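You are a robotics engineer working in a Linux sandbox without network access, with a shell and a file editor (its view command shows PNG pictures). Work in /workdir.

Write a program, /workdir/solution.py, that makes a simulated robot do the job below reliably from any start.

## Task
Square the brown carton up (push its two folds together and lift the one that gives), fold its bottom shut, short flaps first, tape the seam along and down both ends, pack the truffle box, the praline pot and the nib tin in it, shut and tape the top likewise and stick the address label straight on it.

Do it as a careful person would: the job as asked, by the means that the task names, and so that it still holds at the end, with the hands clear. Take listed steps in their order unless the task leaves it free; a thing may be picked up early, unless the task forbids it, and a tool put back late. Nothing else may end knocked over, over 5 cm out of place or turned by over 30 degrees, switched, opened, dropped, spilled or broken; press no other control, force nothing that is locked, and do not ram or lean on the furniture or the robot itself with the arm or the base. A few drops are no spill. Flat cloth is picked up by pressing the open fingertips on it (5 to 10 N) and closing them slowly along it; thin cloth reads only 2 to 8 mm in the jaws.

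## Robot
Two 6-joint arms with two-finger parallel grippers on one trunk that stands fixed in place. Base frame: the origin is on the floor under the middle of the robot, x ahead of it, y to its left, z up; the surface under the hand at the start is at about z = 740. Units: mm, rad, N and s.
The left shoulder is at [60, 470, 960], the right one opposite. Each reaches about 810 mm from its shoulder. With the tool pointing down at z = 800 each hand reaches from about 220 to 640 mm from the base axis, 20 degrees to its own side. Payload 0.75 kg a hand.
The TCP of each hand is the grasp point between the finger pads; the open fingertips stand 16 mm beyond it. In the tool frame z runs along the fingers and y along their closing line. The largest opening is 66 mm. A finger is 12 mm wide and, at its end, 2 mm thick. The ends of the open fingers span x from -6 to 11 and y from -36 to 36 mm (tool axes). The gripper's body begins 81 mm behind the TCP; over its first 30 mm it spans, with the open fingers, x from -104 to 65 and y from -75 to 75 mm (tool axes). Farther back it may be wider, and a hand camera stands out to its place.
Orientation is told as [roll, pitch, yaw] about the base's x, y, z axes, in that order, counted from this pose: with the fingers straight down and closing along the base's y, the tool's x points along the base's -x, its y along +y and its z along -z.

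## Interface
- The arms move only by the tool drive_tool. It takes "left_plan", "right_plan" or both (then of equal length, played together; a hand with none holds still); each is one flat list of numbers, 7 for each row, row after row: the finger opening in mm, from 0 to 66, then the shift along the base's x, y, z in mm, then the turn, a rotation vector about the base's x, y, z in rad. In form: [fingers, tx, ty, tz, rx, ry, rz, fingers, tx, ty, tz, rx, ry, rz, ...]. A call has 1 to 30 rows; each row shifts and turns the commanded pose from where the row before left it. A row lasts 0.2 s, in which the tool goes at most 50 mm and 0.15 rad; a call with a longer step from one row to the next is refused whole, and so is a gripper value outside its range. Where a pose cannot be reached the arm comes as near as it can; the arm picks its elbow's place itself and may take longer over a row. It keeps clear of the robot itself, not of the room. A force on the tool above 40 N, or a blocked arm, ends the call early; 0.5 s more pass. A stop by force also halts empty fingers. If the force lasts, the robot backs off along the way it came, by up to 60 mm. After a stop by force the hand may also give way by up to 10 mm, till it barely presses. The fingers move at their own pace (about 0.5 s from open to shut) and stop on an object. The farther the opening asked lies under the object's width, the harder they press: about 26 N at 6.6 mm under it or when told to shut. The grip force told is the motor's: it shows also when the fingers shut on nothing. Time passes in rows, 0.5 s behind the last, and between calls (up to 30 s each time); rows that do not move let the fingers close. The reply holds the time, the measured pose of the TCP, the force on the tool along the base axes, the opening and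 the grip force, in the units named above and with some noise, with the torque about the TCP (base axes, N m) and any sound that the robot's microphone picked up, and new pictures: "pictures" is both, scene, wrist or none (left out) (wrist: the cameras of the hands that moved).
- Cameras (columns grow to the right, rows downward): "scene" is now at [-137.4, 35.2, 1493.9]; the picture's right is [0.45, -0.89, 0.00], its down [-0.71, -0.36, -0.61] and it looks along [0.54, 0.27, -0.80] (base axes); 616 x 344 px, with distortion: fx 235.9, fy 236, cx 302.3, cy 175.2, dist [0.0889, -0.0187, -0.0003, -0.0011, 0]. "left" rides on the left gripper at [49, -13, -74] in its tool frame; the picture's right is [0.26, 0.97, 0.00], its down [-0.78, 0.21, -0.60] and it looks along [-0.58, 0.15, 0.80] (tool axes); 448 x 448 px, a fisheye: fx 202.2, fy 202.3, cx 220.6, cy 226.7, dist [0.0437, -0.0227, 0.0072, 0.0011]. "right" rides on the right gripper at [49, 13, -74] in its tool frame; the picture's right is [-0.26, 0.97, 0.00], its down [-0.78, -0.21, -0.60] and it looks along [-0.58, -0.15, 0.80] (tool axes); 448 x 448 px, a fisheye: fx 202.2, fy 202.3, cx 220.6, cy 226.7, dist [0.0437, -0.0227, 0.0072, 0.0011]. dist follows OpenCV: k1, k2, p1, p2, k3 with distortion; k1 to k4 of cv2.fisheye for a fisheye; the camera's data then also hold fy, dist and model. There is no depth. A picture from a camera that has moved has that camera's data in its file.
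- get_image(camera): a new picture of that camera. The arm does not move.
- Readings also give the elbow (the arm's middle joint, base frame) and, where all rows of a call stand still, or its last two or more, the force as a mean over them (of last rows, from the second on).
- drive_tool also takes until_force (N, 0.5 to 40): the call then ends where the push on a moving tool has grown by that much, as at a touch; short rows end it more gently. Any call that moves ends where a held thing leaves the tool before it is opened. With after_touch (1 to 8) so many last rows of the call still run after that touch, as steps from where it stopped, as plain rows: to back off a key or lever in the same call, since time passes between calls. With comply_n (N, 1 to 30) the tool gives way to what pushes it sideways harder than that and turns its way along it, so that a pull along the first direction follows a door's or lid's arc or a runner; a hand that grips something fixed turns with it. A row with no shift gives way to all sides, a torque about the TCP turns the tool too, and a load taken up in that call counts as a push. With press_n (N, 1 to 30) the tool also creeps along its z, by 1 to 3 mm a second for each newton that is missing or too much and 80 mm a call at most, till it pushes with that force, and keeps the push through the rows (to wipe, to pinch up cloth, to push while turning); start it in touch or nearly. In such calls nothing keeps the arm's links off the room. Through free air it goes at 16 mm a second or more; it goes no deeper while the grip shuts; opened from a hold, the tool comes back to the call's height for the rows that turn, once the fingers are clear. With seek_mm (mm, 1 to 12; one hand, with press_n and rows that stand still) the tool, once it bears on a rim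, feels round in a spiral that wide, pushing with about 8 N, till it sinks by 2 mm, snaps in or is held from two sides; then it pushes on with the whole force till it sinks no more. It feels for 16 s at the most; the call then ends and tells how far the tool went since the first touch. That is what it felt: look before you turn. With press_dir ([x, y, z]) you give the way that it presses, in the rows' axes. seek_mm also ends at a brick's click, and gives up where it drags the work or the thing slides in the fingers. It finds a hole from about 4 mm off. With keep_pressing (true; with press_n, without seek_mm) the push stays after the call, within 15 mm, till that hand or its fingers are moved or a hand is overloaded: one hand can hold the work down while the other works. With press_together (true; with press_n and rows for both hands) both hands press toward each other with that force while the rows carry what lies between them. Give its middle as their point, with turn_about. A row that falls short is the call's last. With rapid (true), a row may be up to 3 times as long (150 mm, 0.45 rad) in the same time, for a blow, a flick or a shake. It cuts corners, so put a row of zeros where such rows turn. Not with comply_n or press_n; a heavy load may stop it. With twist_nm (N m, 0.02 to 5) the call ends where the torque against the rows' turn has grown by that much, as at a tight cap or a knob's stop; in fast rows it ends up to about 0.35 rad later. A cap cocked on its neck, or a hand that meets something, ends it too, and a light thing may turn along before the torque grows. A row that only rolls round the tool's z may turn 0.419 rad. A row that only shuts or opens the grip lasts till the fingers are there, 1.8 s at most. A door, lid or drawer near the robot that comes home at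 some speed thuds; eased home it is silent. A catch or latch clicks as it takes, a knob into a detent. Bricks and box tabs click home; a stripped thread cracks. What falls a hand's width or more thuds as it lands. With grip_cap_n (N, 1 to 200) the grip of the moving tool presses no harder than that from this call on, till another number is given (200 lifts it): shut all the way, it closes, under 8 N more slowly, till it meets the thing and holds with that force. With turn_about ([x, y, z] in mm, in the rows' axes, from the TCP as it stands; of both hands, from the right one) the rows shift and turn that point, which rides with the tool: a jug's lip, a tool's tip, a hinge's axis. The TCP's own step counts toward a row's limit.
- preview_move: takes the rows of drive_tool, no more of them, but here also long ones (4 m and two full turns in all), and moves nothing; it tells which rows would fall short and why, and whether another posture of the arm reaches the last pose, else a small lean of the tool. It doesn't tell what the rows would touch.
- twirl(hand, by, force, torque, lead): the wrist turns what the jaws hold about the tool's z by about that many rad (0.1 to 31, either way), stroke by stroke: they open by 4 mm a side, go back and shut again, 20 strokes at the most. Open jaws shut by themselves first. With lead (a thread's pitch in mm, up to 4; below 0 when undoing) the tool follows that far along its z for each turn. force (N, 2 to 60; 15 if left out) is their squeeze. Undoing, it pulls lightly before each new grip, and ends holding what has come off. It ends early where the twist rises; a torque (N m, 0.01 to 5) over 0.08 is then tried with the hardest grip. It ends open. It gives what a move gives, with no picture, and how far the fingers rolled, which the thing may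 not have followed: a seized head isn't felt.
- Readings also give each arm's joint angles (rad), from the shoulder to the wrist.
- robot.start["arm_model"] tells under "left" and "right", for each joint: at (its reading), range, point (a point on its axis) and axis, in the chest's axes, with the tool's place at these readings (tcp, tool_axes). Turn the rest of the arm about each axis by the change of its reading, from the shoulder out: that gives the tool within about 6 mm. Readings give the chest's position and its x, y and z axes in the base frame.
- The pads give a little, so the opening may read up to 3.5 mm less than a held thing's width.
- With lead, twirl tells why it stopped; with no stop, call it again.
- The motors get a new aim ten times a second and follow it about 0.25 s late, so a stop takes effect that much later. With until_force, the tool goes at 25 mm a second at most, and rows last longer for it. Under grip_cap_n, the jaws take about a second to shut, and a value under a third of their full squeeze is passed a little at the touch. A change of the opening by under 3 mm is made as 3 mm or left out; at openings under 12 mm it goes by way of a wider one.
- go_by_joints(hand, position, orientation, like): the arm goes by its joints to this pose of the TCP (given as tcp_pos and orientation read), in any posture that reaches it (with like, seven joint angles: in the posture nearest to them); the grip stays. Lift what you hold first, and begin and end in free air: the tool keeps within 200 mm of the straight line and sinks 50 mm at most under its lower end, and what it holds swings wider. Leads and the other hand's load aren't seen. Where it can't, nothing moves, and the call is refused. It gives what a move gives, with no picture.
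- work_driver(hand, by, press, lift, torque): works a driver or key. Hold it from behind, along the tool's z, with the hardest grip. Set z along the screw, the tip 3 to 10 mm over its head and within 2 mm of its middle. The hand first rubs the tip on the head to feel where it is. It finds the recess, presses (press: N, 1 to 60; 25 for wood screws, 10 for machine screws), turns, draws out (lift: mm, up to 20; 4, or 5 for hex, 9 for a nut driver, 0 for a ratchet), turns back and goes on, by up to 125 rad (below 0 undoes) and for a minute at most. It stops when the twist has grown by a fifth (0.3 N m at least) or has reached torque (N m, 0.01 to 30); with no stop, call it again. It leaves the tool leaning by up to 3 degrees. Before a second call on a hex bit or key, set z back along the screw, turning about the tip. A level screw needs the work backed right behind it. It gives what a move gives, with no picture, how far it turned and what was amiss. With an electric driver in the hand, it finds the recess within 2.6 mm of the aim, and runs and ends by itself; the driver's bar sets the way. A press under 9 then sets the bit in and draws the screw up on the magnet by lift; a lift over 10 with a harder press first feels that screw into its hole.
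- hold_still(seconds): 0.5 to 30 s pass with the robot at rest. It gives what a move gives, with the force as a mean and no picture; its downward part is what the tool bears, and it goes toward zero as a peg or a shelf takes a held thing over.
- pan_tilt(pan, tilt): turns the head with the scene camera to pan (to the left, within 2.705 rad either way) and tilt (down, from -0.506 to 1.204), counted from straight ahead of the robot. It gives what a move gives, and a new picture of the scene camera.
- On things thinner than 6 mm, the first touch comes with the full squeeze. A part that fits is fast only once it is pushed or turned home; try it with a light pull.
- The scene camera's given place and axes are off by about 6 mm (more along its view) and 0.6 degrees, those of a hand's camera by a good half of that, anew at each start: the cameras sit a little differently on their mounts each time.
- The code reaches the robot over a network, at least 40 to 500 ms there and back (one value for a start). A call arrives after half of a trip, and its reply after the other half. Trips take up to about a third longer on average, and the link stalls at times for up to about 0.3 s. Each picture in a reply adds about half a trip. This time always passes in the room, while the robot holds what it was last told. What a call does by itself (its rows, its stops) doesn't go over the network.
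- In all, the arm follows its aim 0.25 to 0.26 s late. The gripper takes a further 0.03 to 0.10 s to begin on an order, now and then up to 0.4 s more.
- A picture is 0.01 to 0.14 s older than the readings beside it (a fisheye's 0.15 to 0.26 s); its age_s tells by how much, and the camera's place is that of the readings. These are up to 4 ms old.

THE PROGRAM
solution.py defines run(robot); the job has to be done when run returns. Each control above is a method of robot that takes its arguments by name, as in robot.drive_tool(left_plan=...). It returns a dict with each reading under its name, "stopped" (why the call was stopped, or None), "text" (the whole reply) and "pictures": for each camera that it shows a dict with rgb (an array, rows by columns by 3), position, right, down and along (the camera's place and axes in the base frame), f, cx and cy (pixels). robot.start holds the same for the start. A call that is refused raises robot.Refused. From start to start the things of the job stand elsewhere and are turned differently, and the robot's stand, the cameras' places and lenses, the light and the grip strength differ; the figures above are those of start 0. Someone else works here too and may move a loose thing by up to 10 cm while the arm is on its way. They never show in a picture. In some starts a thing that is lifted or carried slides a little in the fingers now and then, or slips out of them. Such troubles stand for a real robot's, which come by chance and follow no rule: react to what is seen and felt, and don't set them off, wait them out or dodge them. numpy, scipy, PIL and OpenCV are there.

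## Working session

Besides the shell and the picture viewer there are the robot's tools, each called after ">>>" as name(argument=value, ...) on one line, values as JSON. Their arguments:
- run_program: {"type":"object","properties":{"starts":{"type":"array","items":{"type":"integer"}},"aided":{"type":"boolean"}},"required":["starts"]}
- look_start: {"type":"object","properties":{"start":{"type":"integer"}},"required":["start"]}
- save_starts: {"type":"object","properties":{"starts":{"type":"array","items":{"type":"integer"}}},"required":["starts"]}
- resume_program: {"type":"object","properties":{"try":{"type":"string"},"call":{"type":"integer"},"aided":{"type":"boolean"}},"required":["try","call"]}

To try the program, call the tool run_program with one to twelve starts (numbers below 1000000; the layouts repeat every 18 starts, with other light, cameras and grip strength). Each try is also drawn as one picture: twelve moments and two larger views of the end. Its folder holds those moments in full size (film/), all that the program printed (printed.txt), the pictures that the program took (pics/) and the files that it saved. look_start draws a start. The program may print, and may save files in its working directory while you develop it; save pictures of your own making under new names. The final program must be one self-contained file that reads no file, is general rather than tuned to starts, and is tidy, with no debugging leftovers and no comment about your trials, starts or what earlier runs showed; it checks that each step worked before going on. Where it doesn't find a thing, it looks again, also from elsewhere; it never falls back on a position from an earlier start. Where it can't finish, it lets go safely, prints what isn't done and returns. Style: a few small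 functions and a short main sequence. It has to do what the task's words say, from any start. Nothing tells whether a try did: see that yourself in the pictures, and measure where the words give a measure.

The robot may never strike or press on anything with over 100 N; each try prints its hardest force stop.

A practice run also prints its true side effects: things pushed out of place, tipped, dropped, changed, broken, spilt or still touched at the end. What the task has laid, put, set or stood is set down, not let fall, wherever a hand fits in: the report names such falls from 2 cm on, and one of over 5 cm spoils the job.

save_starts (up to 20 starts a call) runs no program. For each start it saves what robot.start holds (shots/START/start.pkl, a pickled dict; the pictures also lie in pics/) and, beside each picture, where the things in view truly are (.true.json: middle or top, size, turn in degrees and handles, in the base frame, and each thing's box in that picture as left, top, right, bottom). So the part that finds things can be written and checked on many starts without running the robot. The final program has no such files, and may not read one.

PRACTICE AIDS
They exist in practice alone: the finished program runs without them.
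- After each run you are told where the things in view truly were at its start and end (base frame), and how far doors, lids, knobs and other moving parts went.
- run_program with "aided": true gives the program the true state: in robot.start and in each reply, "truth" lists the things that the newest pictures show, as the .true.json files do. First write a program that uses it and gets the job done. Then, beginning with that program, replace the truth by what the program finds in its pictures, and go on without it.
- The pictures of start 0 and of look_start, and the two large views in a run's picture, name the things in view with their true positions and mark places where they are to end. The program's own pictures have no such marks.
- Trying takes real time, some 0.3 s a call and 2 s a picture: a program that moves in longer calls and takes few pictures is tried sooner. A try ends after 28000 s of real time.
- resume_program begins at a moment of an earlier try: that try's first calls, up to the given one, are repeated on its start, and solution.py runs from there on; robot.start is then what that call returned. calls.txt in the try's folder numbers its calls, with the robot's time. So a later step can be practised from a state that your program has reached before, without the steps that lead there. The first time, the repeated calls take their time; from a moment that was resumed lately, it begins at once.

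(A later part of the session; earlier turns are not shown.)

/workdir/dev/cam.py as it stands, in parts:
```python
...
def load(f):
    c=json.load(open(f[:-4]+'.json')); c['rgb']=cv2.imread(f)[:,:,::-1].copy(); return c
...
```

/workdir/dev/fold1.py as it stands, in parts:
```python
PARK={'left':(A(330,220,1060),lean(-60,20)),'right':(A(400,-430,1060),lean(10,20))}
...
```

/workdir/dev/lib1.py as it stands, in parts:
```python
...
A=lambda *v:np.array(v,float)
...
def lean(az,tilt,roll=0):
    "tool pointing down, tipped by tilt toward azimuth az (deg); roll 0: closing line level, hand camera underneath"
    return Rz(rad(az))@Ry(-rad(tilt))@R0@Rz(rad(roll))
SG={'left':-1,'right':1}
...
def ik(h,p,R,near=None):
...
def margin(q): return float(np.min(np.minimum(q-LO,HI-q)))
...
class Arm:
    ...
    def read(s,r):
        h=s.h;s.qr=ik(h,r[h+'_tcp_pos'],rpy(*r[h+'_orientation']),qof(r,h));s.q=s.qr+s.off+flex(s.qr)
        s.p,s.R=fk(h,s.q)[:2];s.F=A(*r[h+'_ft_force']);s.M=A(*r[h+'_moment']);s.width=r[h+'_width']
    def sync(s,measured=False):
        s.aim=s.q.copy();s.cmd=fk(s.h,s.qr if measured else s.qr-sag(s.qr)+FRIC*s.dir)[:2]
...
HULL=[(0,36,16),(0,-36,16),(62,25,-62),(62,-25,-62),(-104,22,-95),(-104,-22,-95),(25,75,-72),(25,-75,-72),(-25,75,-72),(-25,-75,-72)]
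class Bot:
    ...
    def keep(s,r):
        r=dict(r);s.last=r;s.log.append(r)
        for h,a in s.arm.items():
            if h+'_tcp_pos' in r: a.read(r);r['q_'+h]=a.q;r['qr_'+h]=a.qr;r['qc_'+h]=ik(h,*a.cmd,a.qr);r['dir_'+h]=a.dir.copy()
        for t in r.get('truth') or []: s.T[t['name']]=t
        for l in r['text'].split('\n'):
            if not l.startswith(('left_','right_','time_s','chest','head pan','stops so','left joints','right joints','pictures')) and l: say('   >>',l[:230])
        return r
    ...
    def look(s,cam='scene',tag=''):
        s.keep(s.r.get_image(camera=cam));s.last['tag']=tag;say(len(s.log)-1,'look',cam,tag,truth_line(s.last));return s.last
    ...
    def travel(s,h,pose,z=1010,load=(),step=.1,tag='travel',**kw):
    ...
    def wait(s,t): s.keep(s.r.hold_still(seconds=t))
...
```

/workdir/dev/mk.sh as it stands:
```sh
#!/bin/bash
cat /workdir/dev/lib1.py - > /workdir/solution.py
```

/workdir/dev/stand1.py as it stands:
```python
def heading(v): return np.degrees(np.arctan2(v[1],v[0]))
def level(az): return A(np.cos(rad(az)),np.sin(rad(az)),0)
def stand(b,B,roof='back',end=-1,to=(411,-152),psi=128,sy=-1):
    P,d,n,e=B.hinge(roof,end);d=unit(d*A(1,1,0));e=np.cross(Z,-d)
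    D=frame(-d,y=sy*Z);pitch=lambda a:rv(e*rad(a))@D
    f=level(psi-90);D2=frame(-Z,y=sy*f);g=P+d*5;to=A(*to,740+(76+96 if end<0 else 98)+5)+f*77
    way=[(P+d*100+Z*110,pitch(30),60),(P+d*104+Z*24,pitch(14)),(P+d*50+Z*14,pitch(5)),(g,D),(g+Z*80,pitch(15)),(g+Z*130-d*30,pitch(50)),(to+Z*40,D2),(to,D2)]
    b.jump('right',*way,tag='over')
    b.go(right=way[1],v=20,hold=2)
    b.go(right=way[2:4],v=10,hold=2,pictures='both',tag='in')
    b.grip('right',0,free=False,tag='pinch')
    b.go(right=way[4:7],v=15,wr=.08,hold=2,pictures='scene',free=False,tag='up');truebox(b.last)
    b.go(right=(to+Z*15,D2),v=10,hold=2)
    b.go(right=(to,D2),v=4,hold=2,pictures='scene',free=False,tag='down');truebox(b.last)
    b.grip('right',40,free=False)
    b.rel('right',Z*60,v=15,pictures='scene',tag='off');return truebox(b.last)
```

View /tmp/m.png

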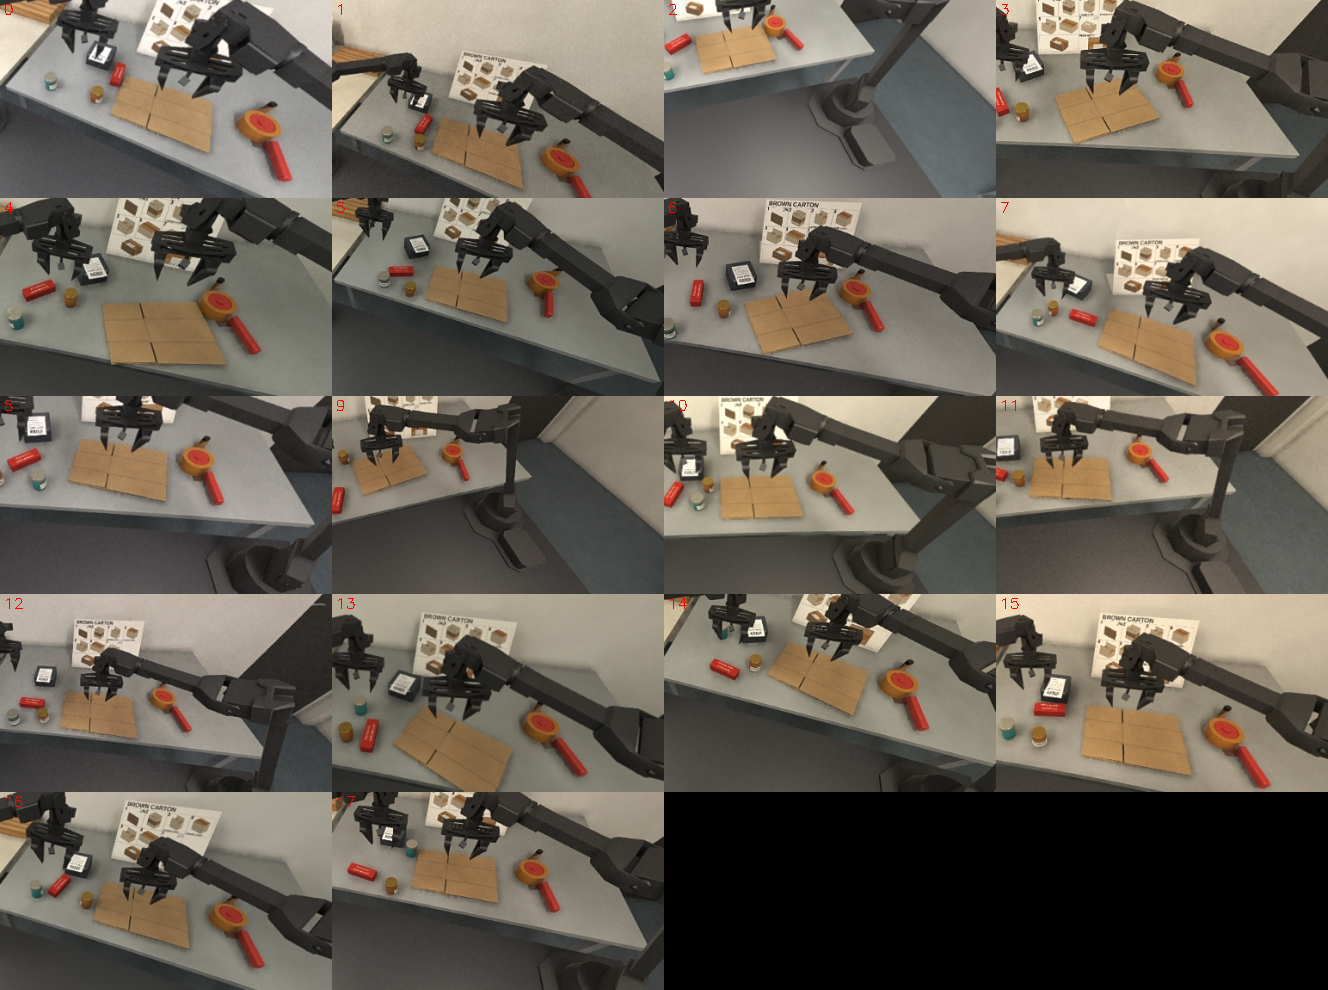

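```bash
cd /workdir && python3 - <<'E'
import json,glob,pickle
for s in range(18):
    T={}
    for f in glob.glob('shots/%d/pics/*.true.json'%s):
        d=json.load(open(f));d=d if isinstance(d,list) else d.get('things',d)
        for t in d: T[t['name']]=t
    r=pickle.load(open('shots/%d/start.pkl'%s,'rb'))
    g=T.get('red tape gun');c=r['pictures']['scene']
    print(s,g and (g['centre'],g['yaw']),T['brown carton inside']['top'],T['brown carton inside']['yaw'],c['rgb'].shape[:2],c['f'],r.get('head pan, tilt'),[round(x) for x in c['position']],T.get('nib tin',{}).get('centre'))
print(r.keys(),c.keys())
E
cat dev/dry.py; cat dev/pack1.py; cat dev/top1.py
```

```text
0 None [438.0, -55.0, 818.0] -90.0 (344, 616) 235.9 [0.468, 0.92] [-137, 35, 1494] [380.0, 346.0, 776.0]
1 None [438.0, -55.0, 818.0] -90.0 (344, 616) 199.6 [0.415, 0.703] [-125, 36, 1512] [342.0, 278.0, 776.0]
2 None [469.0, -113.0, 818.0] -89.0 (344, 616) 219.8 [-0.199, 1.051] [-139, -14, 1484] [414.0, 148.0, 776.0]
3 None [398.0, -107.0, 818.0] -69.0 (344, 616) 262.3 [0.045, 0.834] [-124, 4, 1501] [342.0, 308.0, 776.0]
4 None [327.0, -158.0, 818.0] -78.0 (344, 616) 272.6 [0.22, 0.848] [-127, 18, 1500] [310.0, 284.0, 776.0]
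5 None [465.0, -53.0, 818.0] -90.0 (344, 616) 208.2 [0.361, 0.922] [-134, 28, 1494] [405.0, 275.0, 776.0]
6 None [356.0, -128.0, 818.0] -66.0 (344, 616) 251.8 [0.171, 0.846] [-126, 14, 1500] [267.0, 304.0, 776.0]
7 None [421.0, -101.0, 818.0] -96.0 (344, 616) 216.8 [0.319, 0.745] [-124, 28, 1508] [387.0, 317.0, 776.0]
8 None [463.0, -99.0, 818.0] -101.0 (344, 616) 272.1 [0.075, 0.972] [-132, 6, 1490] [379.0, 129.0, 776.0]
9 None [438.0, -73.0, 818.0] -82.0 (344, 616) 201.3 [-0.251, 0.979] [-135, -18, 1489] [338.0, 292.0, 776.0]
10 None [388.0, -105.0, 818.0] -90.0 (344, 616) 221.9 [-0.028, 0.89] [-127, -2, 1496] [381.0, 107.0, 776.0]
11 None [422.0, -63.0, 818.0] -100.0 (344, 616) 234.7 [-0.115, 0.934] [-130, -9, 1493] [348.0, 224.0, 776.0]
12 None [394.0, -33.0, 818.0] -93.0 (344, 616) 199.7 [0.099, 0.792] [-122, 8, 1504] [335.0, 306.0, 776.0]
13 None [383.0, -21.0, 818.0] -115.0 (344, 616) 267.6 [0.194, 0.742] [-121, 17, 1509] [491.0, 276.0, 776.0]
14 ([481.0, -527.0, 769.0], 8.0) [481.0, -128.0, 818.0] -106.0 (344, 616) 235.9 [0.29, 0.993] [-137, 21, 1488] [616.0, 263.0, 776.0]
15 None [388.0, -105.0, 818.0] -90.0 (344, 616) 266.2 [0.19, 0.773] [-122, 16, 1506] [350.0, 289.0, 776.0]
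16 None [438.0, -55.0, 818.0] -90.0 (344, 616) 232.7 [0.332, 0.82] [-128, 27, 1502] [419.0, 339.0, 776.0]
17 None [438.0, -55.0, 818.0] -90.0 (344, 616) 228.8 [0.225, 0.97] [-134, 17, 1490] [563.0, 90.0, 776.0]
dict_keys(['stopped', 'text', 'time_s', 'left_tcp_pos', 'left_orientation', 'left_ft_force', 'left_moment', 'left_width', 'left_finger_force', 'left_joint angles', 'left_elbow', 'right_tcp_pos', 'right_orientation', 'right_ft_force', 'right_moment', 'right_width', 'right_finger_force', 'right_joint angles', 'right_elbow', 'chest position', 'chest axes', 'head pan, tilt', 'pictures', 'arm_model']) dict_keys(['position', 'right', 'down', 'along', 'f', 'cx', 'cy', 'fy', 'dist', 'model', 'age_s', 'rgb'])
# dry run of solution.py against an ideal robot: checks joint limits and reach.  usage: dry.py [run idx] ; env V=1 verbose
import sys,pickle,os,glob,numpy as np
os.chdir('/tmp');sys.path.insert(0,'/workdir')
import solution as S
class Fake:
    def __init__(s):
        s.start=pickle.load(open(sorted(glob.glob('/workdir/runs/'+(sys.argv[1] if len(sys.argv)>1 else '012')+'*'))[-1]+'/log.pkl','rb'))[int(sys.argv[2]) if len(sys.argv)>2 else 0];s.cur=dict(s.start);s.cur['stopped']=None;s.cur['text']=''
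    def __getattr__(s,n): return lambda **k:dict(s.cur)
    def go_by_joints(s,**k): print('by joints',k['hand']);return dict(s.cur)
    def drive_tool(s,**k):
        for h in('left','right'):
            a=s.b.arm[h];q=a.aim-a.off-S.flex(a.aim);p,R=S.fk(h,q)[:2]
            if np.linalg.norm(S.fk(h,q)[3]-S.sh(h))>600: print('REACH',h,p.round())
            s.cur[h+'_tcp_pos']=p;s.cur[h+'_orientation']=S.to_rpy(R);s.cur[h+'_joint angles']=np.insert(q,2,0)
        if os.environ.get('Q'): print('      q',s.b.L.aim,s.b.R.aim)
        return dict(s.cur)
f=Fake();f.b=S.Bot(f);S.LOG=sys.stdout if os.environ.get('V') else open(os.devnull,'w')
S.inhand=S.roller=lambda *b:None;S.DRY=True
if os.environ.get('X'): b=f.b;exec(os.environ['X'],dict(vars(S),b=b))
else: S.main(f.b)
print('ok')
def grid(*axes): return np.stack(np.meshgrid(*axes),-1).reshape(-1,len(axes))
def hull(w):
    P=[grid((2-a,2+a),(-w/2-t,-w/2,w/2,w/2+t),[z]) for z,a,t in((16,6,2),(-14,19,15),(-45,30,28))]
    return np.vstack(P+[grid((-25,25),(-75,-38,0,38,75),(-72,-100)),grid((37,62),(-25,25),(-62,-86)),grid((-45,-104),(-22,22),(-95,-130)),grid((-25,25),(-30,30),(-140,-200))])
OPEN=hull(66)
def clearance(P,things):
    c=99
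    for p,az,half,top in things:
        d=abs((P-p)@Rz(rad(az)))[:,:2]-half
        c=min(c,np.maximum(np.linalg.norm(np.maximum(d,0),axis=1)+np.minimum(d.max(1),0),P[:,2]-top).min())
    return c
def ease(h,p,R,things):
    q=ik(h,p,R);w=p-R[:,2]*HAND
    return min(clearance(p+OPEN@R.T,things),100*margin(q),100*q[4]-25,600-np.linalg.norm(w-sh(h)),max(w[0]-205,w[2]-865))
SIZE={'truffle box':(65,22.5,34),'praline pot':(27,27,67),'nib tin':(28,28,72),'label feeder':(75,60,75)}
def prism(n,p,az): return (A(p[0],p[1],0),az,A(*SIZE[n][:2]),740+SIZE[n][2])
def plan(n,p,yaw,things,tilt,off):
    box=n=='truffle box';z=740+SIZE[n][2]-(4 if box else 10);best=(-99,)
    p=A(p[0],p[1],z);picks={t:max((ease('left',p,lean(a,t),things)-t/20,a) for a in((yaw,yaw+180) if box else range(-180,180,15))) for t in(0,12,24,36)}
    for x,y,az in grid(range(310,530,25),range(0,140,20),range(20,110,20)):
        H=A(x,y,z);foot=grid((-1,0,1),(-1,1),[0])*SIZE[n]@Rz(rad(az)).T+H*A(1,1,0)
        s=min(clearance(foot,things)+5,foot[:,0].min()-255,ease('right',H+level(az)*off,lean(az,tilt),things))
        if s<best[0]: continue
        for t,(e,a) in picks.items():
            for a2 in((az,az-180) if box else range(-120,1,40)):
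                k=min(s,e,ease('left',H,lean(a2,t),things),25)+.1*min(s,25)+.1*min(e,25)-5
                if k>best[0]: best=(k,(p,lean(a,t)),(H,lean(a2,t)),(H+level(az)*off,lean(az,tilt)),(x,y,az,t,a,a2,round(s),round(e)))
    return best
def take(b,h,n,p,R,F=12):
    c=A(*b.T[n]['centre'])
    b.travel(h,(p+Z*90,R,66),z=940 if h=='right' else 900)
    b.go(**{h:(p+Z*35,R)},v=15,hold=2,pictures='wrist');d=A(*b.T[n]['centre'])-c
    if np.linalg.norm(d)>5: say('moved',d);b.rel(h,Z*60);return False
    b.go(**{h:(p,R)},v=8,hold=2)
    b.grip(h,0,n=7,grip_cap_n=F,free=False,tag='grip')
    b.rel(h,Z*100,v=12,hold=2,pictures='both',tag='lift');return True
def pack(b,B,n,things,a,s,tilt,off,yaw=0):
    for i in range(3):
        t=b.T[n];k,pick,put,again,info=plan(n,t['centre'],t['yaw'],things,tilt,off);say(n,k,np.array(info))
        if take(b,'left',n,*pick): break
    p,R=put;hang=[(0,0,75)]
    b.travel('left',(p+Z*100,R),z=850,load=hang)
    b.go(left=(p+Z*15,R),v=12,hold=2);b.go(left=(p,R),v=4,hold=2,free=False,tag='down');b.grip('left',66,free=False)
    b.rel('left',Z*100,v=15);b.travel('left',PARK['left'],z=900,pictures='scene');say(b.T[n],p)
    for i in range(3):
        c=p if DRY else A(*b.T[n]['centre'])
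        if take(b,'right',n,again[0]+(c-p)*A(1,1,0),again[1]): break
    t=unit(B.R[:,0]*A(1,1,0));t*=np.sign(t[1]);f=np.cross(t,Z);p=B.p*A(1,1,0)+t*a+f*s+Z*(p[2]+5);R=lean(heading(f*s)+yaw,tilt)
    b.rel('right',Z*90,v=15)
    b.travel('right',(p+Z*190,R),z=930,load=hang,pictures='both');say(b.T[n])
    b.go(right=(p+Z*165,R),v=10,hold=2)
    for z in(120,70,25): b.go(right=(p+Z*z,R),v=10,hold=2,pictures='both',tag='z%d'%z);truebox(b.last)
    b.go(right=(p,R),v=4,hold=2,free=False,pictures='both',tag='down');truebox(b.last)
    b.grip('right',2*SIZE[n][1]+10,free=False)
    b.rel('right',Z*180,v=12,pictures='both',tag='out');B=truebox(b.last);say(b.T[n],(A(*b.T[n]['centre'])-B.p)@np.c_[t,f,Z]);return B
def closetop(b,B):
    end=1;H=dict(zip(SG,(B.hinge(n,end) for n in ends(B))));t=B.R[:,0]*np.sign(B.R[1,0])
    def f(h,r,a,off,t,w=60): return tip(onflap(H[h],r,a,off),lean(heading(H[h][2]),t,0),w)
    both=lambda *k:{h:f(h,*k) for h in SG}
    b.grip('left',60,grip_cap_n=200);b.grip('right',60,grip_cap_n=200)
    for h in ('right','left'): b.travel(h,f(h,65,0,25,55),z=940)
    b.go(**both(58,0,15,55),v=15,hold=2)
    for a,r,k in ((10,58,55),(30,58,55),(50,55,55),(70,50,52),(92,45,50)):
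        b.go(**both(r,a,7,k),v=6,hold=1,tag='s%d'%a,pictures='scene')
    b.wait(2);truebox(b.look())
    b.go(**{h:[f(h,50,a,10,55) for a in(70,50,30)] for h in SG},v=10)
    b.go(left=f('left',60,30,40,55,0),hold=2,pictures='scene');B=truebox(b.last)
    P,d,m,e=B.hinge(ends(B)[1],end);R=frame(-Z,y=m*np.sign(m[1]));at=lambda w,z,gap:tip(P+m*(w/2-2-gap)+Z*z,R,w)
    b.travel('right',at(58,60,10),z=920)
    b.go(right=at(58,0,10),v=6,hold=1)
    b.go(right=at(58,-27,10),v=5,hold=2,tag='down')
    b.go(right=at(50,-27,2),v=5,hold=2)
    for k in range(2): b.go(right=at(22,-27,0),v=4,hold=3,pictures='scene' if k else 'none',free=False,tag='w26')
    b.wait(4)
    b.go(right=at(54,-27,6),v=5,hold=2,free=False)
    b.go(right=at(54,90,6),v=12,hold=1,pictures='scene',tag='off');B=truebox(b.last)
    H['left']=B.hinge(ends(B)[0],end);G=dict(zip(SG,(B.hinge(n,end) for n in sides(B))))
    def g(h,r,a,off): return tip(onflap(G[h],r,a,off)+t*45,lean(heading(G[h][2])+{'left':50,'right':40}[h],50,0),0)
    def fold(h,angles):
        for a in angles:
            b.arm[h].push=-onflap((0*Z,*G[h][1:]),0,a,4*min(1,a/22))
            b.go(**{h:g(h,62-a/11,a,6)},v=5,hold=1,tag='l%d'%a,pictures='scene',gain=.4);truebox(b.last)
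    b.travel('right',g('right',75,0,25),z=940);b.go(right=g('right',62,0,12),v=8,hold=2)
    b.go(left=f('left',40,50,10,50,0),v=8,hold=1)
    for a in(65,80,90): b.L.push=-onflap((0*Z,*H['left'][1:]),0,a,(a-50)/8);b.go(left=f('left',40,a,6,50,0),v=4,hold=2,gain=.4,pictures='scene',tag='hold')
    b.L.push=-Z*12;b.go(left=f('left',36,94,5,50,0),v=3,hold=2,free=False,pictures='scene',tag='press')
    fold('right',range(8,41,8))
    b.L.push=0*Z;b.rel('left',Z*12+t*25,v=6,free=False);b.rel('left',Z*50+t*60,v=12,pictures='scene',tag='Loff',hold=1)
    fold('right',range(48,90,8));b.R.push=-Z*11;b.go(right=g('right',54,90,4),hold=2,free=False,pictures='scene');B=truebox(b.last);G['left']=B.hinge(sides(B)[0],end)
    b.travel('left',g('left',75,0,25),z=940);b.go(left=g('left',62,0,10),v=8,hold=2)
    fold('left',range(8,90,8))
    b.wait(6);truebox(b.look())
    for h in SG: b.arm[h].push=0*Z
    b.go(**{h:[g(h,58,a,10) for a in(70,50,35)] for h in SG},v=10,free=False)
    for h in SG: b.travel(h,PARK[h],z=950,pictures='scene')
    return truebox(b.last)
```

```bash
cd /workdir && cat > dev/e35.py <<'E'
def flatcentre(b):
    t=[t for t in b.r.start['truth'] if t['name']=='brown carton inside'][0];u=level(t['yaw']);v=np.cross(Z,u);return A(*t['top'][:2],750)+v*42+u*75,u,v
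def views(h,c,u,v,n,rng):
    G=np.array([c+u*i*185+v*j*123 for i in np.linspace(-1,1,7) for j in np.linspace(-1,1,5)]);out=[]
    while len(out)<n:
        p=c+A(rng.uniform(-220,150),rng.uniform(-200,200)-60*SG[h],rng.uniform(130,270));R=lean(rng.uniform(-180,180),rng.uniform(0,85),rng.uniform(-180,180))
        q=ik(h,p,R);w=p-R[:,2]*200
        if margin(q)<.17 or q[4]<.4 or q[2]<.7 or q[2]>2.6 or w[0]<200 or (p[2]+(np.array(HULL)@R[2]).min())<870 or p[0]>640: continue
        d=(G-p)@R-A(49,13*SG[h],-74);d/=np.linalg.norm(d,axis=1)[:,None]
        seen=(d@A(-.58,-.15*SG[h],.8)>np.cos(1.05))&(d[:,0]>-.4)
        want=[(0,.8),(.8,1.8),(1.8,3)][len(out)%3]
        if seen.mean()>.6 and want[0]<=abs(q[3])<want[1]: out.append((p,R,q))
    way=[out.pop(0)]
    while out: way.append(out.pop(int(np.argmin([abs(o[2]-way[-1][2]).max() for o in out]))))
    return way
def main(b):
    for a in b.arm.values(): a.off=0*a.off;a.read(b.r.start);a.sync()
    c,u,v=flatcentre(b) if not DRY else (A(480,-130,750),-Y,X)
    rng=np.random.default_rng(int(b.r.start['left_tcp_pos'][0]))
    b.keep(b.r.pan_tilt(pan=0.,tilt=.95))
    for h in SG: b.travel(h,PARK[h],z=950,step=.14)
    b.look()
    for h in SG:
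        for p,R,q in views(h,c,u,v,21,rng):
            b.travel(h,(p,R,66),z=880,step=.14);b.wait(.6);r=b.last;b.look(h);b.last['of']=r
        b.travel(h,PARK[h],z=950,step=.14)
    for pan,tilt in((.3,.8),(-.3,1.1),(0,.95)): b.keep(b.r.pan_tilt(pan=pan,tilt=tilt))
E
cat dev/box1.py dev/stand1.py dev/fold1.py dev/e35.py | dev/mk.sh; time Q=1 python3 dev/dry.py 012 0 | uniq | awk 'NR%4==0' | tail -30 | cut -c1-150
```

```text
      q [ 0.96  0.57  1.13 -0.08  0.74 -0.21] [ 0.1  -0.28  1.91  0.03  1.17 -0.08]
      q [ 0.48  0.71  1.34  1.47  1.12 -0.68] [ 0.1  -0.28  1.91  0.03  1.17 -0.08]
      q [ 0.63  0.4   1.84  1.2   1.03 -2.24] [ 0.1  -0.28  1.91  0.03  1.17 -0.08]
      q [ 0.92  0.24  1.89  1.93  0.54 -0.88] [ 0.1  -0.28  1.91  0.03  1.17 -0.08]
      q [ 0.61  0.25  2.42  2.36  1.11 -2.53] [ 0.1  -0.28  1.91  0.03  1.17 -0.08]
      q [ 0.68 -0.18  1.81  0.13  1.19 -0.4 ] [ 0.1  -0.28  1.91  0.03  1.17 -0.08]
      q [ 0.68 -0.18  1.81  0.13  1.19 -0.4 ] [ 0.7   0.11  1.71 -0.26  1.32 -2.22]
      q [ 0.68 -0.18  1.81  0.13  1.19 -0.4 ] [ 0.09  0.3   1.54  0.88  1.23 -1.77]
      q [ 0.68 -0.18  1.81  0.13  1.19 -0.4 ] [-0.27  0.09  2.35  1.21  1.2  -1.41]
      q [ 0.68 -0.18  1.81  0.13  1.19 -0.4 ] [-0.08  0.25  2.27  2.17  1.05 -0.07]
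      q [ 0.68 -0.18  1.81  0.13  1.19 -0.4 ] [ 0.83 -0.01  2.52 -2.5   0.56 -2.15]
real	0m1.841s
user	0m1.797s
sys	0m0.117s
```

>>> run_program(starts=[0,5,13,4], aided=true)

```text
start 0: the program ran to its end; ended at 226 s after 182 calls; force stops 0; side effects: none; picture: runs/064_start0/film.png
truly, at the start (base frame, mm): truffle box middle [578.0, 88.0, 757.0], turned 3.0 degrees; brown carton inside top [438.0, -55.0, 818.0], turned -90.0 degrees; praline pot middle [405.0, 134.0, 773.0], turned 6.0 degrees; nib tin middle [380.0, 346.0, 776.0], turned 5.0 degrees; address label middle [615.0, 200.0, 815.0], turned -90.0 degrees; brown carton left bottom flap middle [398.0, -20.0, 748.0], turned to 0.0 degrees (shut 90.0, open 0.0); brown carton front bottom flap middle [394.0, -55.0, 742.0], turned to 0.0 degrees (shut 90.0, open 0.0); brown carton back bottom flap middle [394.0, -205.0, 751.0], turned to 0.0 degrees (shut 90.0, open 0.0); brown carton left wall middle [480.0, -20.0, 748.0], turned to 2.0 degrees (shut 90.0, open 0.0); brown carton back wall middle [480.0, -205.0, 751.0], turned to 178.0 degrees (shut 90.0, open 0.0); brown carton left top flap middle [562.0, -20.0, 748.0], turned to 0.0 degrees (shut 90.0, open 0.0); brown carton front top flap middle [566.0, -55.0, 742.0], turned to 0.0 degrees (shut 90.0, open 0.0)
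truly, at the end (base frame, mm): truffle box middle [578.0, 88.0, 757.0], turned 3.0 degrees; brown carton inside top [438.0, -55.0, 818.0], turned -90.0 degrees; praline pot middle [405.0, 134.0, 773.0], turned 6.0 degrees; nib tin middle [380.0, 346.0, 776.0], turned 5.0 degrees; address label middle [615.0, 200.0, 815.0], turned -90.0 degrees; red tape gun middle [504.0, -466.0, 769.0], turned 10.0 degrees; brown carton back bottom flap middle [394.0, -205.0, 751.0], turned to 0.0 degrees (shut 90.0, open 0.0); brown carton back wall middle [480.0, -205.0, 751.0], turned to 178.0 degrees (shut 90.0, open 0.0); brown carton left bottom flap middle [398.0, -20.0, 748.0], turned to 0.0 degrees (shut 90.0, open 0.0); brown carton back top flap middle [566.0, -205.0, 751.0], turned to 0.0 degrees (shut 90.0, open 0.0); brown carton left wall middle [480.0, -20.0, 748.0], turned to 2.0 degrees (shut 90.0, open 0.0); brown carton front bottom flap middle [394.0, -55.0, 742.0], turned to 0.0 degrees (shut 90.0, open 0.0); label feeder middle [641.0, 200.0, 777.0], turned -90.0 degrees
truly, parts that move: brown carton left bottom flap turns from 90 (shut) to 0 (open) degrees: 0 at the start, 0 to 0 on the way, 0 at the end; brown carton front bottom flap turns from 90 (shut) to 0 (open) degrees: 0 at the start, 0 to 0 on the way, 0 at the end; brown carton back bottom flap turns from 90 (shut) to 0 (open) degrees: 0 at the start, 0 to 0 on the way, 0 at the end; brown carton left wall turns from 90 (shut) to 0 (open) degrees: 2 at the start, 2 to 2 on the way, 2 at the end; brown carton back wall turns from 90 (shut) to 0 (open) degrees: 178 at the start, 178 to 178 on the way, 178 at the end; brown carton left top flap turns from 90 (shut) to 0 (open) degrees: 0 at the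 start, 0 to 0 on the way, 0 at the end; brown carton front top flap turns from 90 (shut) to 0 (open) degrees: 0 at the start, 0 to 0 on the way, 0 at the end; brown carton back top flap turns from 90 (shut) to 0 (open) degrees: 0 at the start, 0 to 0 on the way, 0 at the end

start 5: the program ran to its end; ended at 247 s after 182 calls; force stops 0; side effects: none; picture: runs/064_start5/film.png
truly, at the start (base frame, mm): brown carton middle [507.0, -53.0, 742.0], turned -90.0 degrees; truffle box middle [505.0, 219.0, 757.0], turned 112.0 degrees; brown carton inside top [465.0, -53.0, 818.0], turned -90.0 degrees; praline pot middle [396.0, 134.0, 773.0], turned 70.0 degrees; nib tin middle [405.0, 275.0, 776.0], turned -57.0 degrees; address label middle [680.0, 173.0, 815.0], turned -54.0 degrees; brown carton left bottom flap middle [425.0, -18.0, 748.0], turned to 0.0 degrees (shut 90.0, open 0.0); brown carton front bottom flap middle [421.0, -54.0, 742.0], turned to 0.0 degrees (shut 90.0, open 0.0); brown carton back bottom flap middle [422.0, -203.0, 751.0], turned to 0.0 degrees (shut 90.0, open 0.0); brown carton left wall middle [507.0, -18.0, 748.0], turned to 2.0 degrees (shut 90.0, open 0.0); brown carton back wall middle [508.0, -203.0, 751.0], turned to 178.0 degrees (shut 90.0, open 0.0); label feeder middle [701.0, 188.0, 777.0], turned -54.0 degrees; brown carton left top flap middle [589.0, -17.0, 748.0], turned to 0.0 degrees (shut 90.0, open 0.0); brown carton front top flap middle [594.0, -52.0, 742.0], turned to 0.0 degrees (shut 90.0, open 0.0); brown carton back top flap middle [594.0, -202.0, 751.0], turned to 0.0 degrees (shut 90.0, open 0.0)
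truly, at the end (base frame, mm): brown carton middle [507.0, -53.0, 742.0], turned -90.0 degrees; truffle box middle [505.0, 219.0, 757.0], turned 112.0 degrees; brown carton inside top [465.0, -53.0, 818.0], turned -90.0 degrees; praline pot middle [396.0, 134.0, 773.0], turned 70.0 degrees; nib tin middle [405.0, 275.0, 776.0], turned -57.0 degrees; address label middle [680.0, 173.0, 815.0], turned -54.0 degrees; brown carton right bottom flap middle [426.0, -238.0, 744.0], turned to -0.0 degrees (shut 90.0, open 0.0); brown carton back bottom flap middle [422.0, -203.0, 751.0], turned to 0.0 degrees (shut 90.0, open 0.0); brown carton back wall middle [508.0, -203.0, 751.0], turned to 178.0 degrees (shut 90.0, open 0.0); red tape gun middle [621.0, -461.0, 769.0], turned -6.0 degrees; brown carton back top flap middle [594.0, -202.0, 751.0], turned to 0.0 degrees (shut 90.0, open 0.0); brown carton left bottom flap middle [425.0, -18.0, 748.0], turned to 0.0 degrees (shut 90.0, open 0.0); brown carton front bottom flap middle [421.0, -54.0, 742.0], turned to 0.0 degrees (shut 90.0, open 0.0); brown carton left wall middle [507.0, -18.0, 748.0], turned to 2.0 degrees (shut 90.0, open 0.0)
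truly, parts that move: brown carton left bottom flap turns from 90 (shut) to 0 (open) degrees: 0 at the start, 0 to 0 on the way, 0 at the end; brown carton front bottom flap turns from 90 (shut) to 0 (open) degrees: 0 at the start, 0 to 0 on the way, 0 at the end; brown carton back bottom flap turns from 90 (shut) to 0 (open) degrees: 0 at the start, 0 to 0 on the way, 0 at the end; brown carton left wall turns from 90 (shut) to 0 (open) degrees: 2 at the start, 2 to 2 on the way, 2 at the end; brown carton back wall turns from 90 (shut) to 0 (open) degrees: 178 at the start, 178 to 178 on the way, 178 at the end; brown carton left top flap turns from 90 (shut) to 0 (open) degrees: 0 at the start, 0 to 0 on the way, 0 at the end; brown carton front top flap turns from 90 (shut) to 0 (open) degrees: 0 at the start, 0 to 0 on the way, 0 at the end; brown carton back top flap turns from 90 (shut) to 0 (open) degrees: 0 at the start, 0 to 0 on the way, 0 at the end

start 13: the program ran to its end; ended at 2 s after 2 calls; force stops 0; side effects: none; picture: runs/064_start13/film.png
truly, at the start (base frame, mm): truffle box middle [370.0, 202.0, 757.0], turned 4.0 degrees; brown carton inside top [383.0, -21.0, 818.0], turned -115.0 degrees; praline pot middle [352.0, 289.0, 773.0], turned 96.0 degrees; nib tin middle [491.0, 276.0, 776.0], turned 103.0 degrees; address label middle [620.0, 119.0, 815.0], turned -105.0 degrees; brown carton back bottom flap middle [279.0, -138.0, 751.0], turned to 0.0 degrees (shut 90.0, open 0.0); brown carton front bottom flap middle [343.0, -2.0, 742.0], turned to 0.0 degrees (shut 90.0, open 0.0); brown carton left bottom flap middle [361.0, 28.0, 748.0], turned to 0.0 degrees (shut 90.0, open 0.0); brown carton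 back wall middle [357.0, -174.0, 751.0], turned to 178.0 degrees (shut 90.0, open 0.0); brown carton left wall middle [436.0, -7.0, 748.0], turned to 2.0 degrees (shut 90.0, open 0.0); brown carton back top flap middle [435.0, -211.0, 751.0], turned to 0.0 degrees (shut 90.0, open 0.0); brown carton front top flap middle [499.0, -75.0, 742.0], turned to 0.0 degrees (shut 90.0, open 0.0); brown carton left top flap middle [511.0, -42.0, 748.0], turned to 0.0 degrees (shut 90.0, open 0.0); label feeder middle [645.0, 112.0, 777.0], turned -105.0 degrees
truly, at the end (base frame, mm): truffle box middle [370.0, 202.0, 757.0], turned 4.0 degrees; brown carton inside top [383.0, -21.0, 818.0], turned -115.0 degrees; praline pot middle [352.0, 289.0, 773.0], turned 96.0 degrees; nib tin middle [491.0, 276.0, 776.0], turned 103.0 degrees; address label middle [620.0, 119.0, 815.0], turned -105.0 degrees; brown carton back bottom flap middle [279.0, -138.0, 751.0], turned to 0.0 degrees (shut 90.0, open 0.0); brown carton front bottom flap middle [343.0, -2.0, 742.0], turned to 0.0 degrees (shut 90.0, open 0.0); brown carton left bottom flap middle [361.0, 28.0, 748.0], turned to 0.0 degrees (shut 90.0, open 0.0); brown carton back wall middle [357.0, -174.0, 751.0], turned to 178.0 degrees (shut 90.0, open 0.0); brown carton left wall middle [436.0, -7.0, 748.0], turned to 2.0 degrees (shut 90.0, open 0.0); brown carton back top flap middle [435.0, -211.0, 751.0], turned to 0.0 degrees (shut 90.0, open 0.0); brown carton front top flap middle [499.0, -75.0, 742.0], turned to 0.0 degrees (shut 90.0, open 0.0); brown carton left top flap middle [511.0, -42.0, 748.0], turned to 0.0 degrees (shut 90.0, open 0.0); label feeder middle [645.0, 112.0, 777.0], turned -105.0 degrees
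truly, parts that move: brown carton back bottom flap turns from 90 (shut) to 0 (open) degrees: 0 at the start, 0 to 0 on the way, 0 at the end; brown carton front bottom flap turns from 90 (shut) to 0 (open) degrees: 0 at the start, 0 to 0 on the way, 0 at the end; brown carton left bottom flap turns from 90 (shut) to 0 (open) degrees: 0 at the start, 0 to 0 on the way, 0 at the end; brown carton back wall turns from 90 (shut) to 0 (open) degrees: 178 at the start, 178 to 178 on the way, 178 at the end; brown carton left wall turns from 90 (shut) to 0 (open) degrees: 2 at the start, 2 to 2 on the way, 2 at the end; brown carton back top flap turns from 90 (shut) to 0 (open) degrees: 0 at the start, 0 to 0 on the way, 0 at the end; brown carton front top flap turns from 90 (shut) to 0 (open) degrees: 0 at the start, 0 to 0 on the way, 0 at the end; brown carton left top flap turns from 90 (shut) to 0 (open) degrees: 0 at the start, 0 to 0 on the way, 0 at the end

start 4: the program ran to its end; ended at 259 s after 182 calls; force stops 0; side effects: none; picture: runs/064_start4/film.png
truly, at the start (base frame, mm): brown carton middle [368.0, -149.0, 742.0], turned -78.0 degrees; truffle box middle [473.0, 243.0, 757.0], turned -52.0 degrees; brown carton inside top [327.0, -158.0, 818.0], turned -78.0 degrees; praline pot middle [446.0, 106.0, 773.0], turned 103.0 degrees; nib tin middle [310.0, 284.0, 776.0], turned -172.0 degrees; address label middle [591.0, 36.0, 815.0], turned -64.0 degrees; brown carton left bottom flap middle [280.0, -132.0, 748.0], turned to 0.0 degrees (shut 90.0, open 0.0); brown carton left wall middle [361.0, -115.0, 748.0], turned to 2.0 degrees (shut 90.0, open 0.0); brown carton front bottom flap middle [284.0, -167.0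, 742.0], turned to 0.0 degrees (shut 90.0, open 0.0); brown carton left top flap middle [441.0, -97.0, 748.0], turned to 0.0 degrees (shut 90.0, open 0.0); brown carton back bottom flap middle [316.0, -314.0, 751.0], turned to 0.0 degrees (shut 90.0, open 0.0); brown carton back wall middle [400.0, -296.0, 751.0], turned to 178.0 degrees (shut 90.0, open 0.0); brown carton front top flap middle [453.0, -131.0, 742.0], turned to 0.0 degrees (shut 90.0, open 0.0); label feeder middle [615.0, 47.0, 777.0], turned -64.0 degrees; brown carton back top flap middle [484.0, -277.0, 751.0], turned to 0.0 degrees (shut 90.0, open 0.0)
truly, at the end (base frame, mm): brown carton middle [368.0, -149.0, 742.0], turned -78.0 degrees; truffle box middle [473.0, 243.0, 757.0], turned -52.0 degrees; brown carton inside top [327.0, -158.0, 818.0], turned -78.0 degrees; praline pot middle [446.0, 106.0, 773.0], turned 103.0 degrees; nib tin middle [310.0, 284.0, 776.0], turned -172.0 degrees; address label middle [591.0, 36.0, 815.0], turned -64.0 degrees; red tape gun middle [495.0, -453.0, 769.0], turned 16.0 degrees; brown carton back wall middle [400.0, -296.0, 751.0], turned to 178.0 degrees (shut 90.0, open 0.0); brown carton back bottom flap middle [316.0, -314.0, 751.0], turned to 0.0 degrees (shut 90.0, open 0.0); brown carton back top flap middle [484.0, -277.0, 751.0], turned to 0.0 degrees (shut 90.0, open 0.0); brown carton front bottom flap middle [284.0, -167.0, 742.0], turned to 0.0 degrees (shut 90.0, open 0.0); brown carton front top flap middle [453.0, -131.0, 742.0], turned to 0.0 degrees (shut 90.0, open 0.0); label feeder middle [615.0, 47.0, 777.0], turned -64.0 degrees; brown carton left wall middle [361.0, -115.0, 748.0], turned to 2.0 degrees (shut 90.0, open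 0.0); brown carton left bottom flap middle [280.0, -132.0, 748.0], turned to 0.0 degrees (shut 90.0, open 0.0)
truly, parts that move: brown carton left bottom flap turns from 90 (shut) to 0 (open) degrees: 0 at the start, 0 to 0 on the way, 0 at the end; brown carton left wall turns from 90 (shut) to 0 (open) degrees: 2 at the start, 2 to 2 on the way, 2 at the end; brown carton front bottom flap turns from 90 (shut) to 0 (open) degrees: 0 at the start, 0 to 0 on the way, 0 at the end; brown carton left top flap turns from 90 (shut) to 0 (open) degrees: 0 at the start, 0 to 0 on the way, 0 at the end; brown carton back bottom flap turns from 90 (shut) to 0 (open) degrees: 0 at the start, 0 to 0 on the way, 0 at the end; brown carton back wall turns from 90 (shut) to 0 (open) degrees: 178 at the start, 178 to 178 on the way, 178 at the end; brown carton front top flap turns from 90 (shut) to 0 (open) degrees: 0 at the start, 0 to 0 on the way, 0 at the end; brown carton back top flap turns from 90 (shut) to 0 (open) degrees: 0 at the start, 0 to 0 on the way, 0 at the end
solution.py:37: RuntimeWarning: invalid value encountered in arccos
  q2=el-np.arccos((UP**2+d*d-FORE**2)/(2*UP*d))-BEND
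solution.py:38: RuntimeWarning: invalid value encountered in arccos
  q3=np.pi-np.arccos((UP**2+FORE**2-d*d)/(2*UP*FORE))+BEND
```

```bash
cd /workdir; tail -12 runs/064_start13/log.txt | cut -c1-400; tail -3 runs/064_start13/calls.txt; python3 - <<'E'
import pickle,json,numpy as np
r=pickle.load(open('/workdir/shots/13/start.pkl','rb'))
print(r['left_tcp_pos'],r['right_tcp_pos'],r['left_joint angles'],r['right_joint angles'],r['chest position'],r['chest axes'])
print(r['arm_model']['right'])
L=pickle.load(open('/workdir/runs/064_start0/log.pkl','rb'))
T={}
for r in L:
    for t in r.get('truth') or []: T[t['name']]=t
for n,t in T.items():
    if 'carton' in n or 'gun' in n or 'feeder' in n: print(n[-18:],{k:v for k,v in t.items() if k in('centre','size','pivot','handles')})
print([i for i,r in enumerate(L) if 'of' in r][:8])
E
```

```text
    for h in SG: b.travel(h,PARK[h],z=950,step=.14)
                 ~~~~~~~~^^^^^^^^^^^^^^^^^^^^^^^^^^
  File "solution.py", line 171, in travel
    r=s.keep(s.r.drive_tool(**{h+'_plan':[float(x) for r in rows[:30] for x in r]}));rows=rows[30:]
             ~~~~~~~~~~~~~~^^^^^^^^^^^^^^^^^^^^^^^^^^^^^^^^^^^^^^^^^^^^^^^^^^^^^^^^
           ~~~~~~~~~~~~^^
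Refused: 66.1 is not a number from 0 to 66

1 1.3 s pan_tilt
[360.1, 211.7, 1021.6] [282.6, -55.0, 1050.1] [0.712, 0.138, 0.0, 1.525, -0.002, 1.494, 0.709] [1.079, 0.421, 0.0, 1.014, 0.0, 1.723, 1.075] [-0.1, -0.1, 960.1] [[1.0, 0.0, 0.0], [0.0, 1.0, 0.0], [0.0, 0.0, 1.0]]
{'at': [1.07879, 0.42115, 0.0, 1.01456, 0.00017, 1.72177, 1.07442], 'range': [[-3.05433, 3.05433], [-1.81514, 1.22173], [0.0, 0.0], [0.03491, 3.10669], [-3.05433, 3.05433], [-1.8326, 2.19911], [-3.05433, 3.05433]], 'point': [[60.0, -470.0, -48.1], [60.0, -470.0, 0.0], [60.0, -470.0, 0.0], [143.6, -314.0, 249.4], [237.2, -139.3, 276.3], [284.1, -52.0, 289.8], [283.2, -53.5, 185.1]], 'axis': [[0.0, 0.0, 1.0], [-0.8814, 0.4724, 0.0], [0.0, 0.0, 0.0], [-0.8814, 0.4724, 0.0], [0.4681, 0.8734, 0.1346], [-0.8814, 0.4724, 0.0001], [-0.0077, -0.0141, -0.9999]], 'slides': [False, False, False, False, False, False, False], 'tcp': [282.6, -54.8, 90.1], 'tool_axes': [[-1.0, -0.0036, 0.007], [-0.0037, 0.9999, -0.0141], [-0.0069, -0.0141, -0.9999]]}
rown carton inside {'size': [208.0, 138.0]}
n left bottom flap {'centre': [398.0, -20.0, 748.0], 'handles': [[368.0, -44.0, 749.0]], 'pivot': [436.0, -20.0, 748.0]}
 front bottom flap {'centre': [394.0, -55.0, 742.0], 'handles': [[364.0, -19.0, 742.0]], 'pivot': [432.0, -55.0, 742.0]}
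n back bottom flap {'centre': [394.0, -205.0, 751.0], 'handles': [[364.0, -241.0, 751.0]], 'pivot': [432.0, -205.0, 751.0]}
n carton left wall {'centre': [480.0, -20.0, 748.0], 'pivot': [480.0, -95.0, 749.0]}
n carton back wall {'centre': [480.0, -205.0, 751.0], 'pivot': [480.0, -315.0, 749.0]}
rton left top flap {'centre': [562.0, -20.0, 748.0], 'handles': [[592.0, -20.0, 748.0]], 'pivot': [524.0, -20.0, 748.0]}
ton front top flap {'centre': [566.0, -55.0, 742.0], 'handles': [[596.0, -55.0, 742.0]], 'pivot': [528.0, -55.0, 742.0]}
label feeder {'centre': [641.0, 200.0, 777.0], 'size': [120.0, 118.0, 75.0]}
red tape gun {'centre': [504.0, -466.0, 769.0], 'size': [307.0, 125.0, 58.0], 'handles': [[415.0, -499.0, 769.0]]}
rton back top flap {'centre': [566.0, -205.0, 751.0], 'handles': [[596.0, -205.0, 751.0]], 'pivot': [528.0, -205.0, 751.0]}
brown carton {'centre': [480.0, -55.0, 742.0], 'size': [220.0, 96.0, 4.0]}
 right bottom flap {'centre': [397.0, -240.0, 744.0], 'handles': [[368.0, -216.0, 744.0]], 'pivot': [436.0, -240.0, 744.0]}
 carton right wall {'centre': [480.0, -240.0, 744.0], 'pivot': [480.0, -165.0, 743.0]}
ton right top flap {'centre': [562.0, -240.0, 744.0], 'handles': [[592.0, -240.0, 744.0]], 'pivot': [524.0, -240.0, 744.0]}
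[10, 14, 18, 22, 26, 30, 34, 38]
```

```bash
cd /workdir && python3 - <<'E'
import pickle,cv2,numpy as np
L=pickle.load(open('/workdir/runs/064_start5/log.pkl','rb'))
V=[next(iter(r['pictures'].values()))['rgb'][:,:,::-1] for r in L if 'of' in r]
S=[r['pictures']['scene']['rgb'][:,:,::-1] for r in L if 'scene' in (r.get('pictures') or {})]
top=np.hstack([V[i] for i in(2,12,30)]);s=cv2.resize(S[2],None,fx=2.18,fy=2.18,interpolation=cv2.INTER_CUBIC)[:520];s=cv2.resize(s,(1344,520))
cv2.imwrite('/tmp/m.png',np.vstack([top,s]))
E
```

```text
(no output)
```

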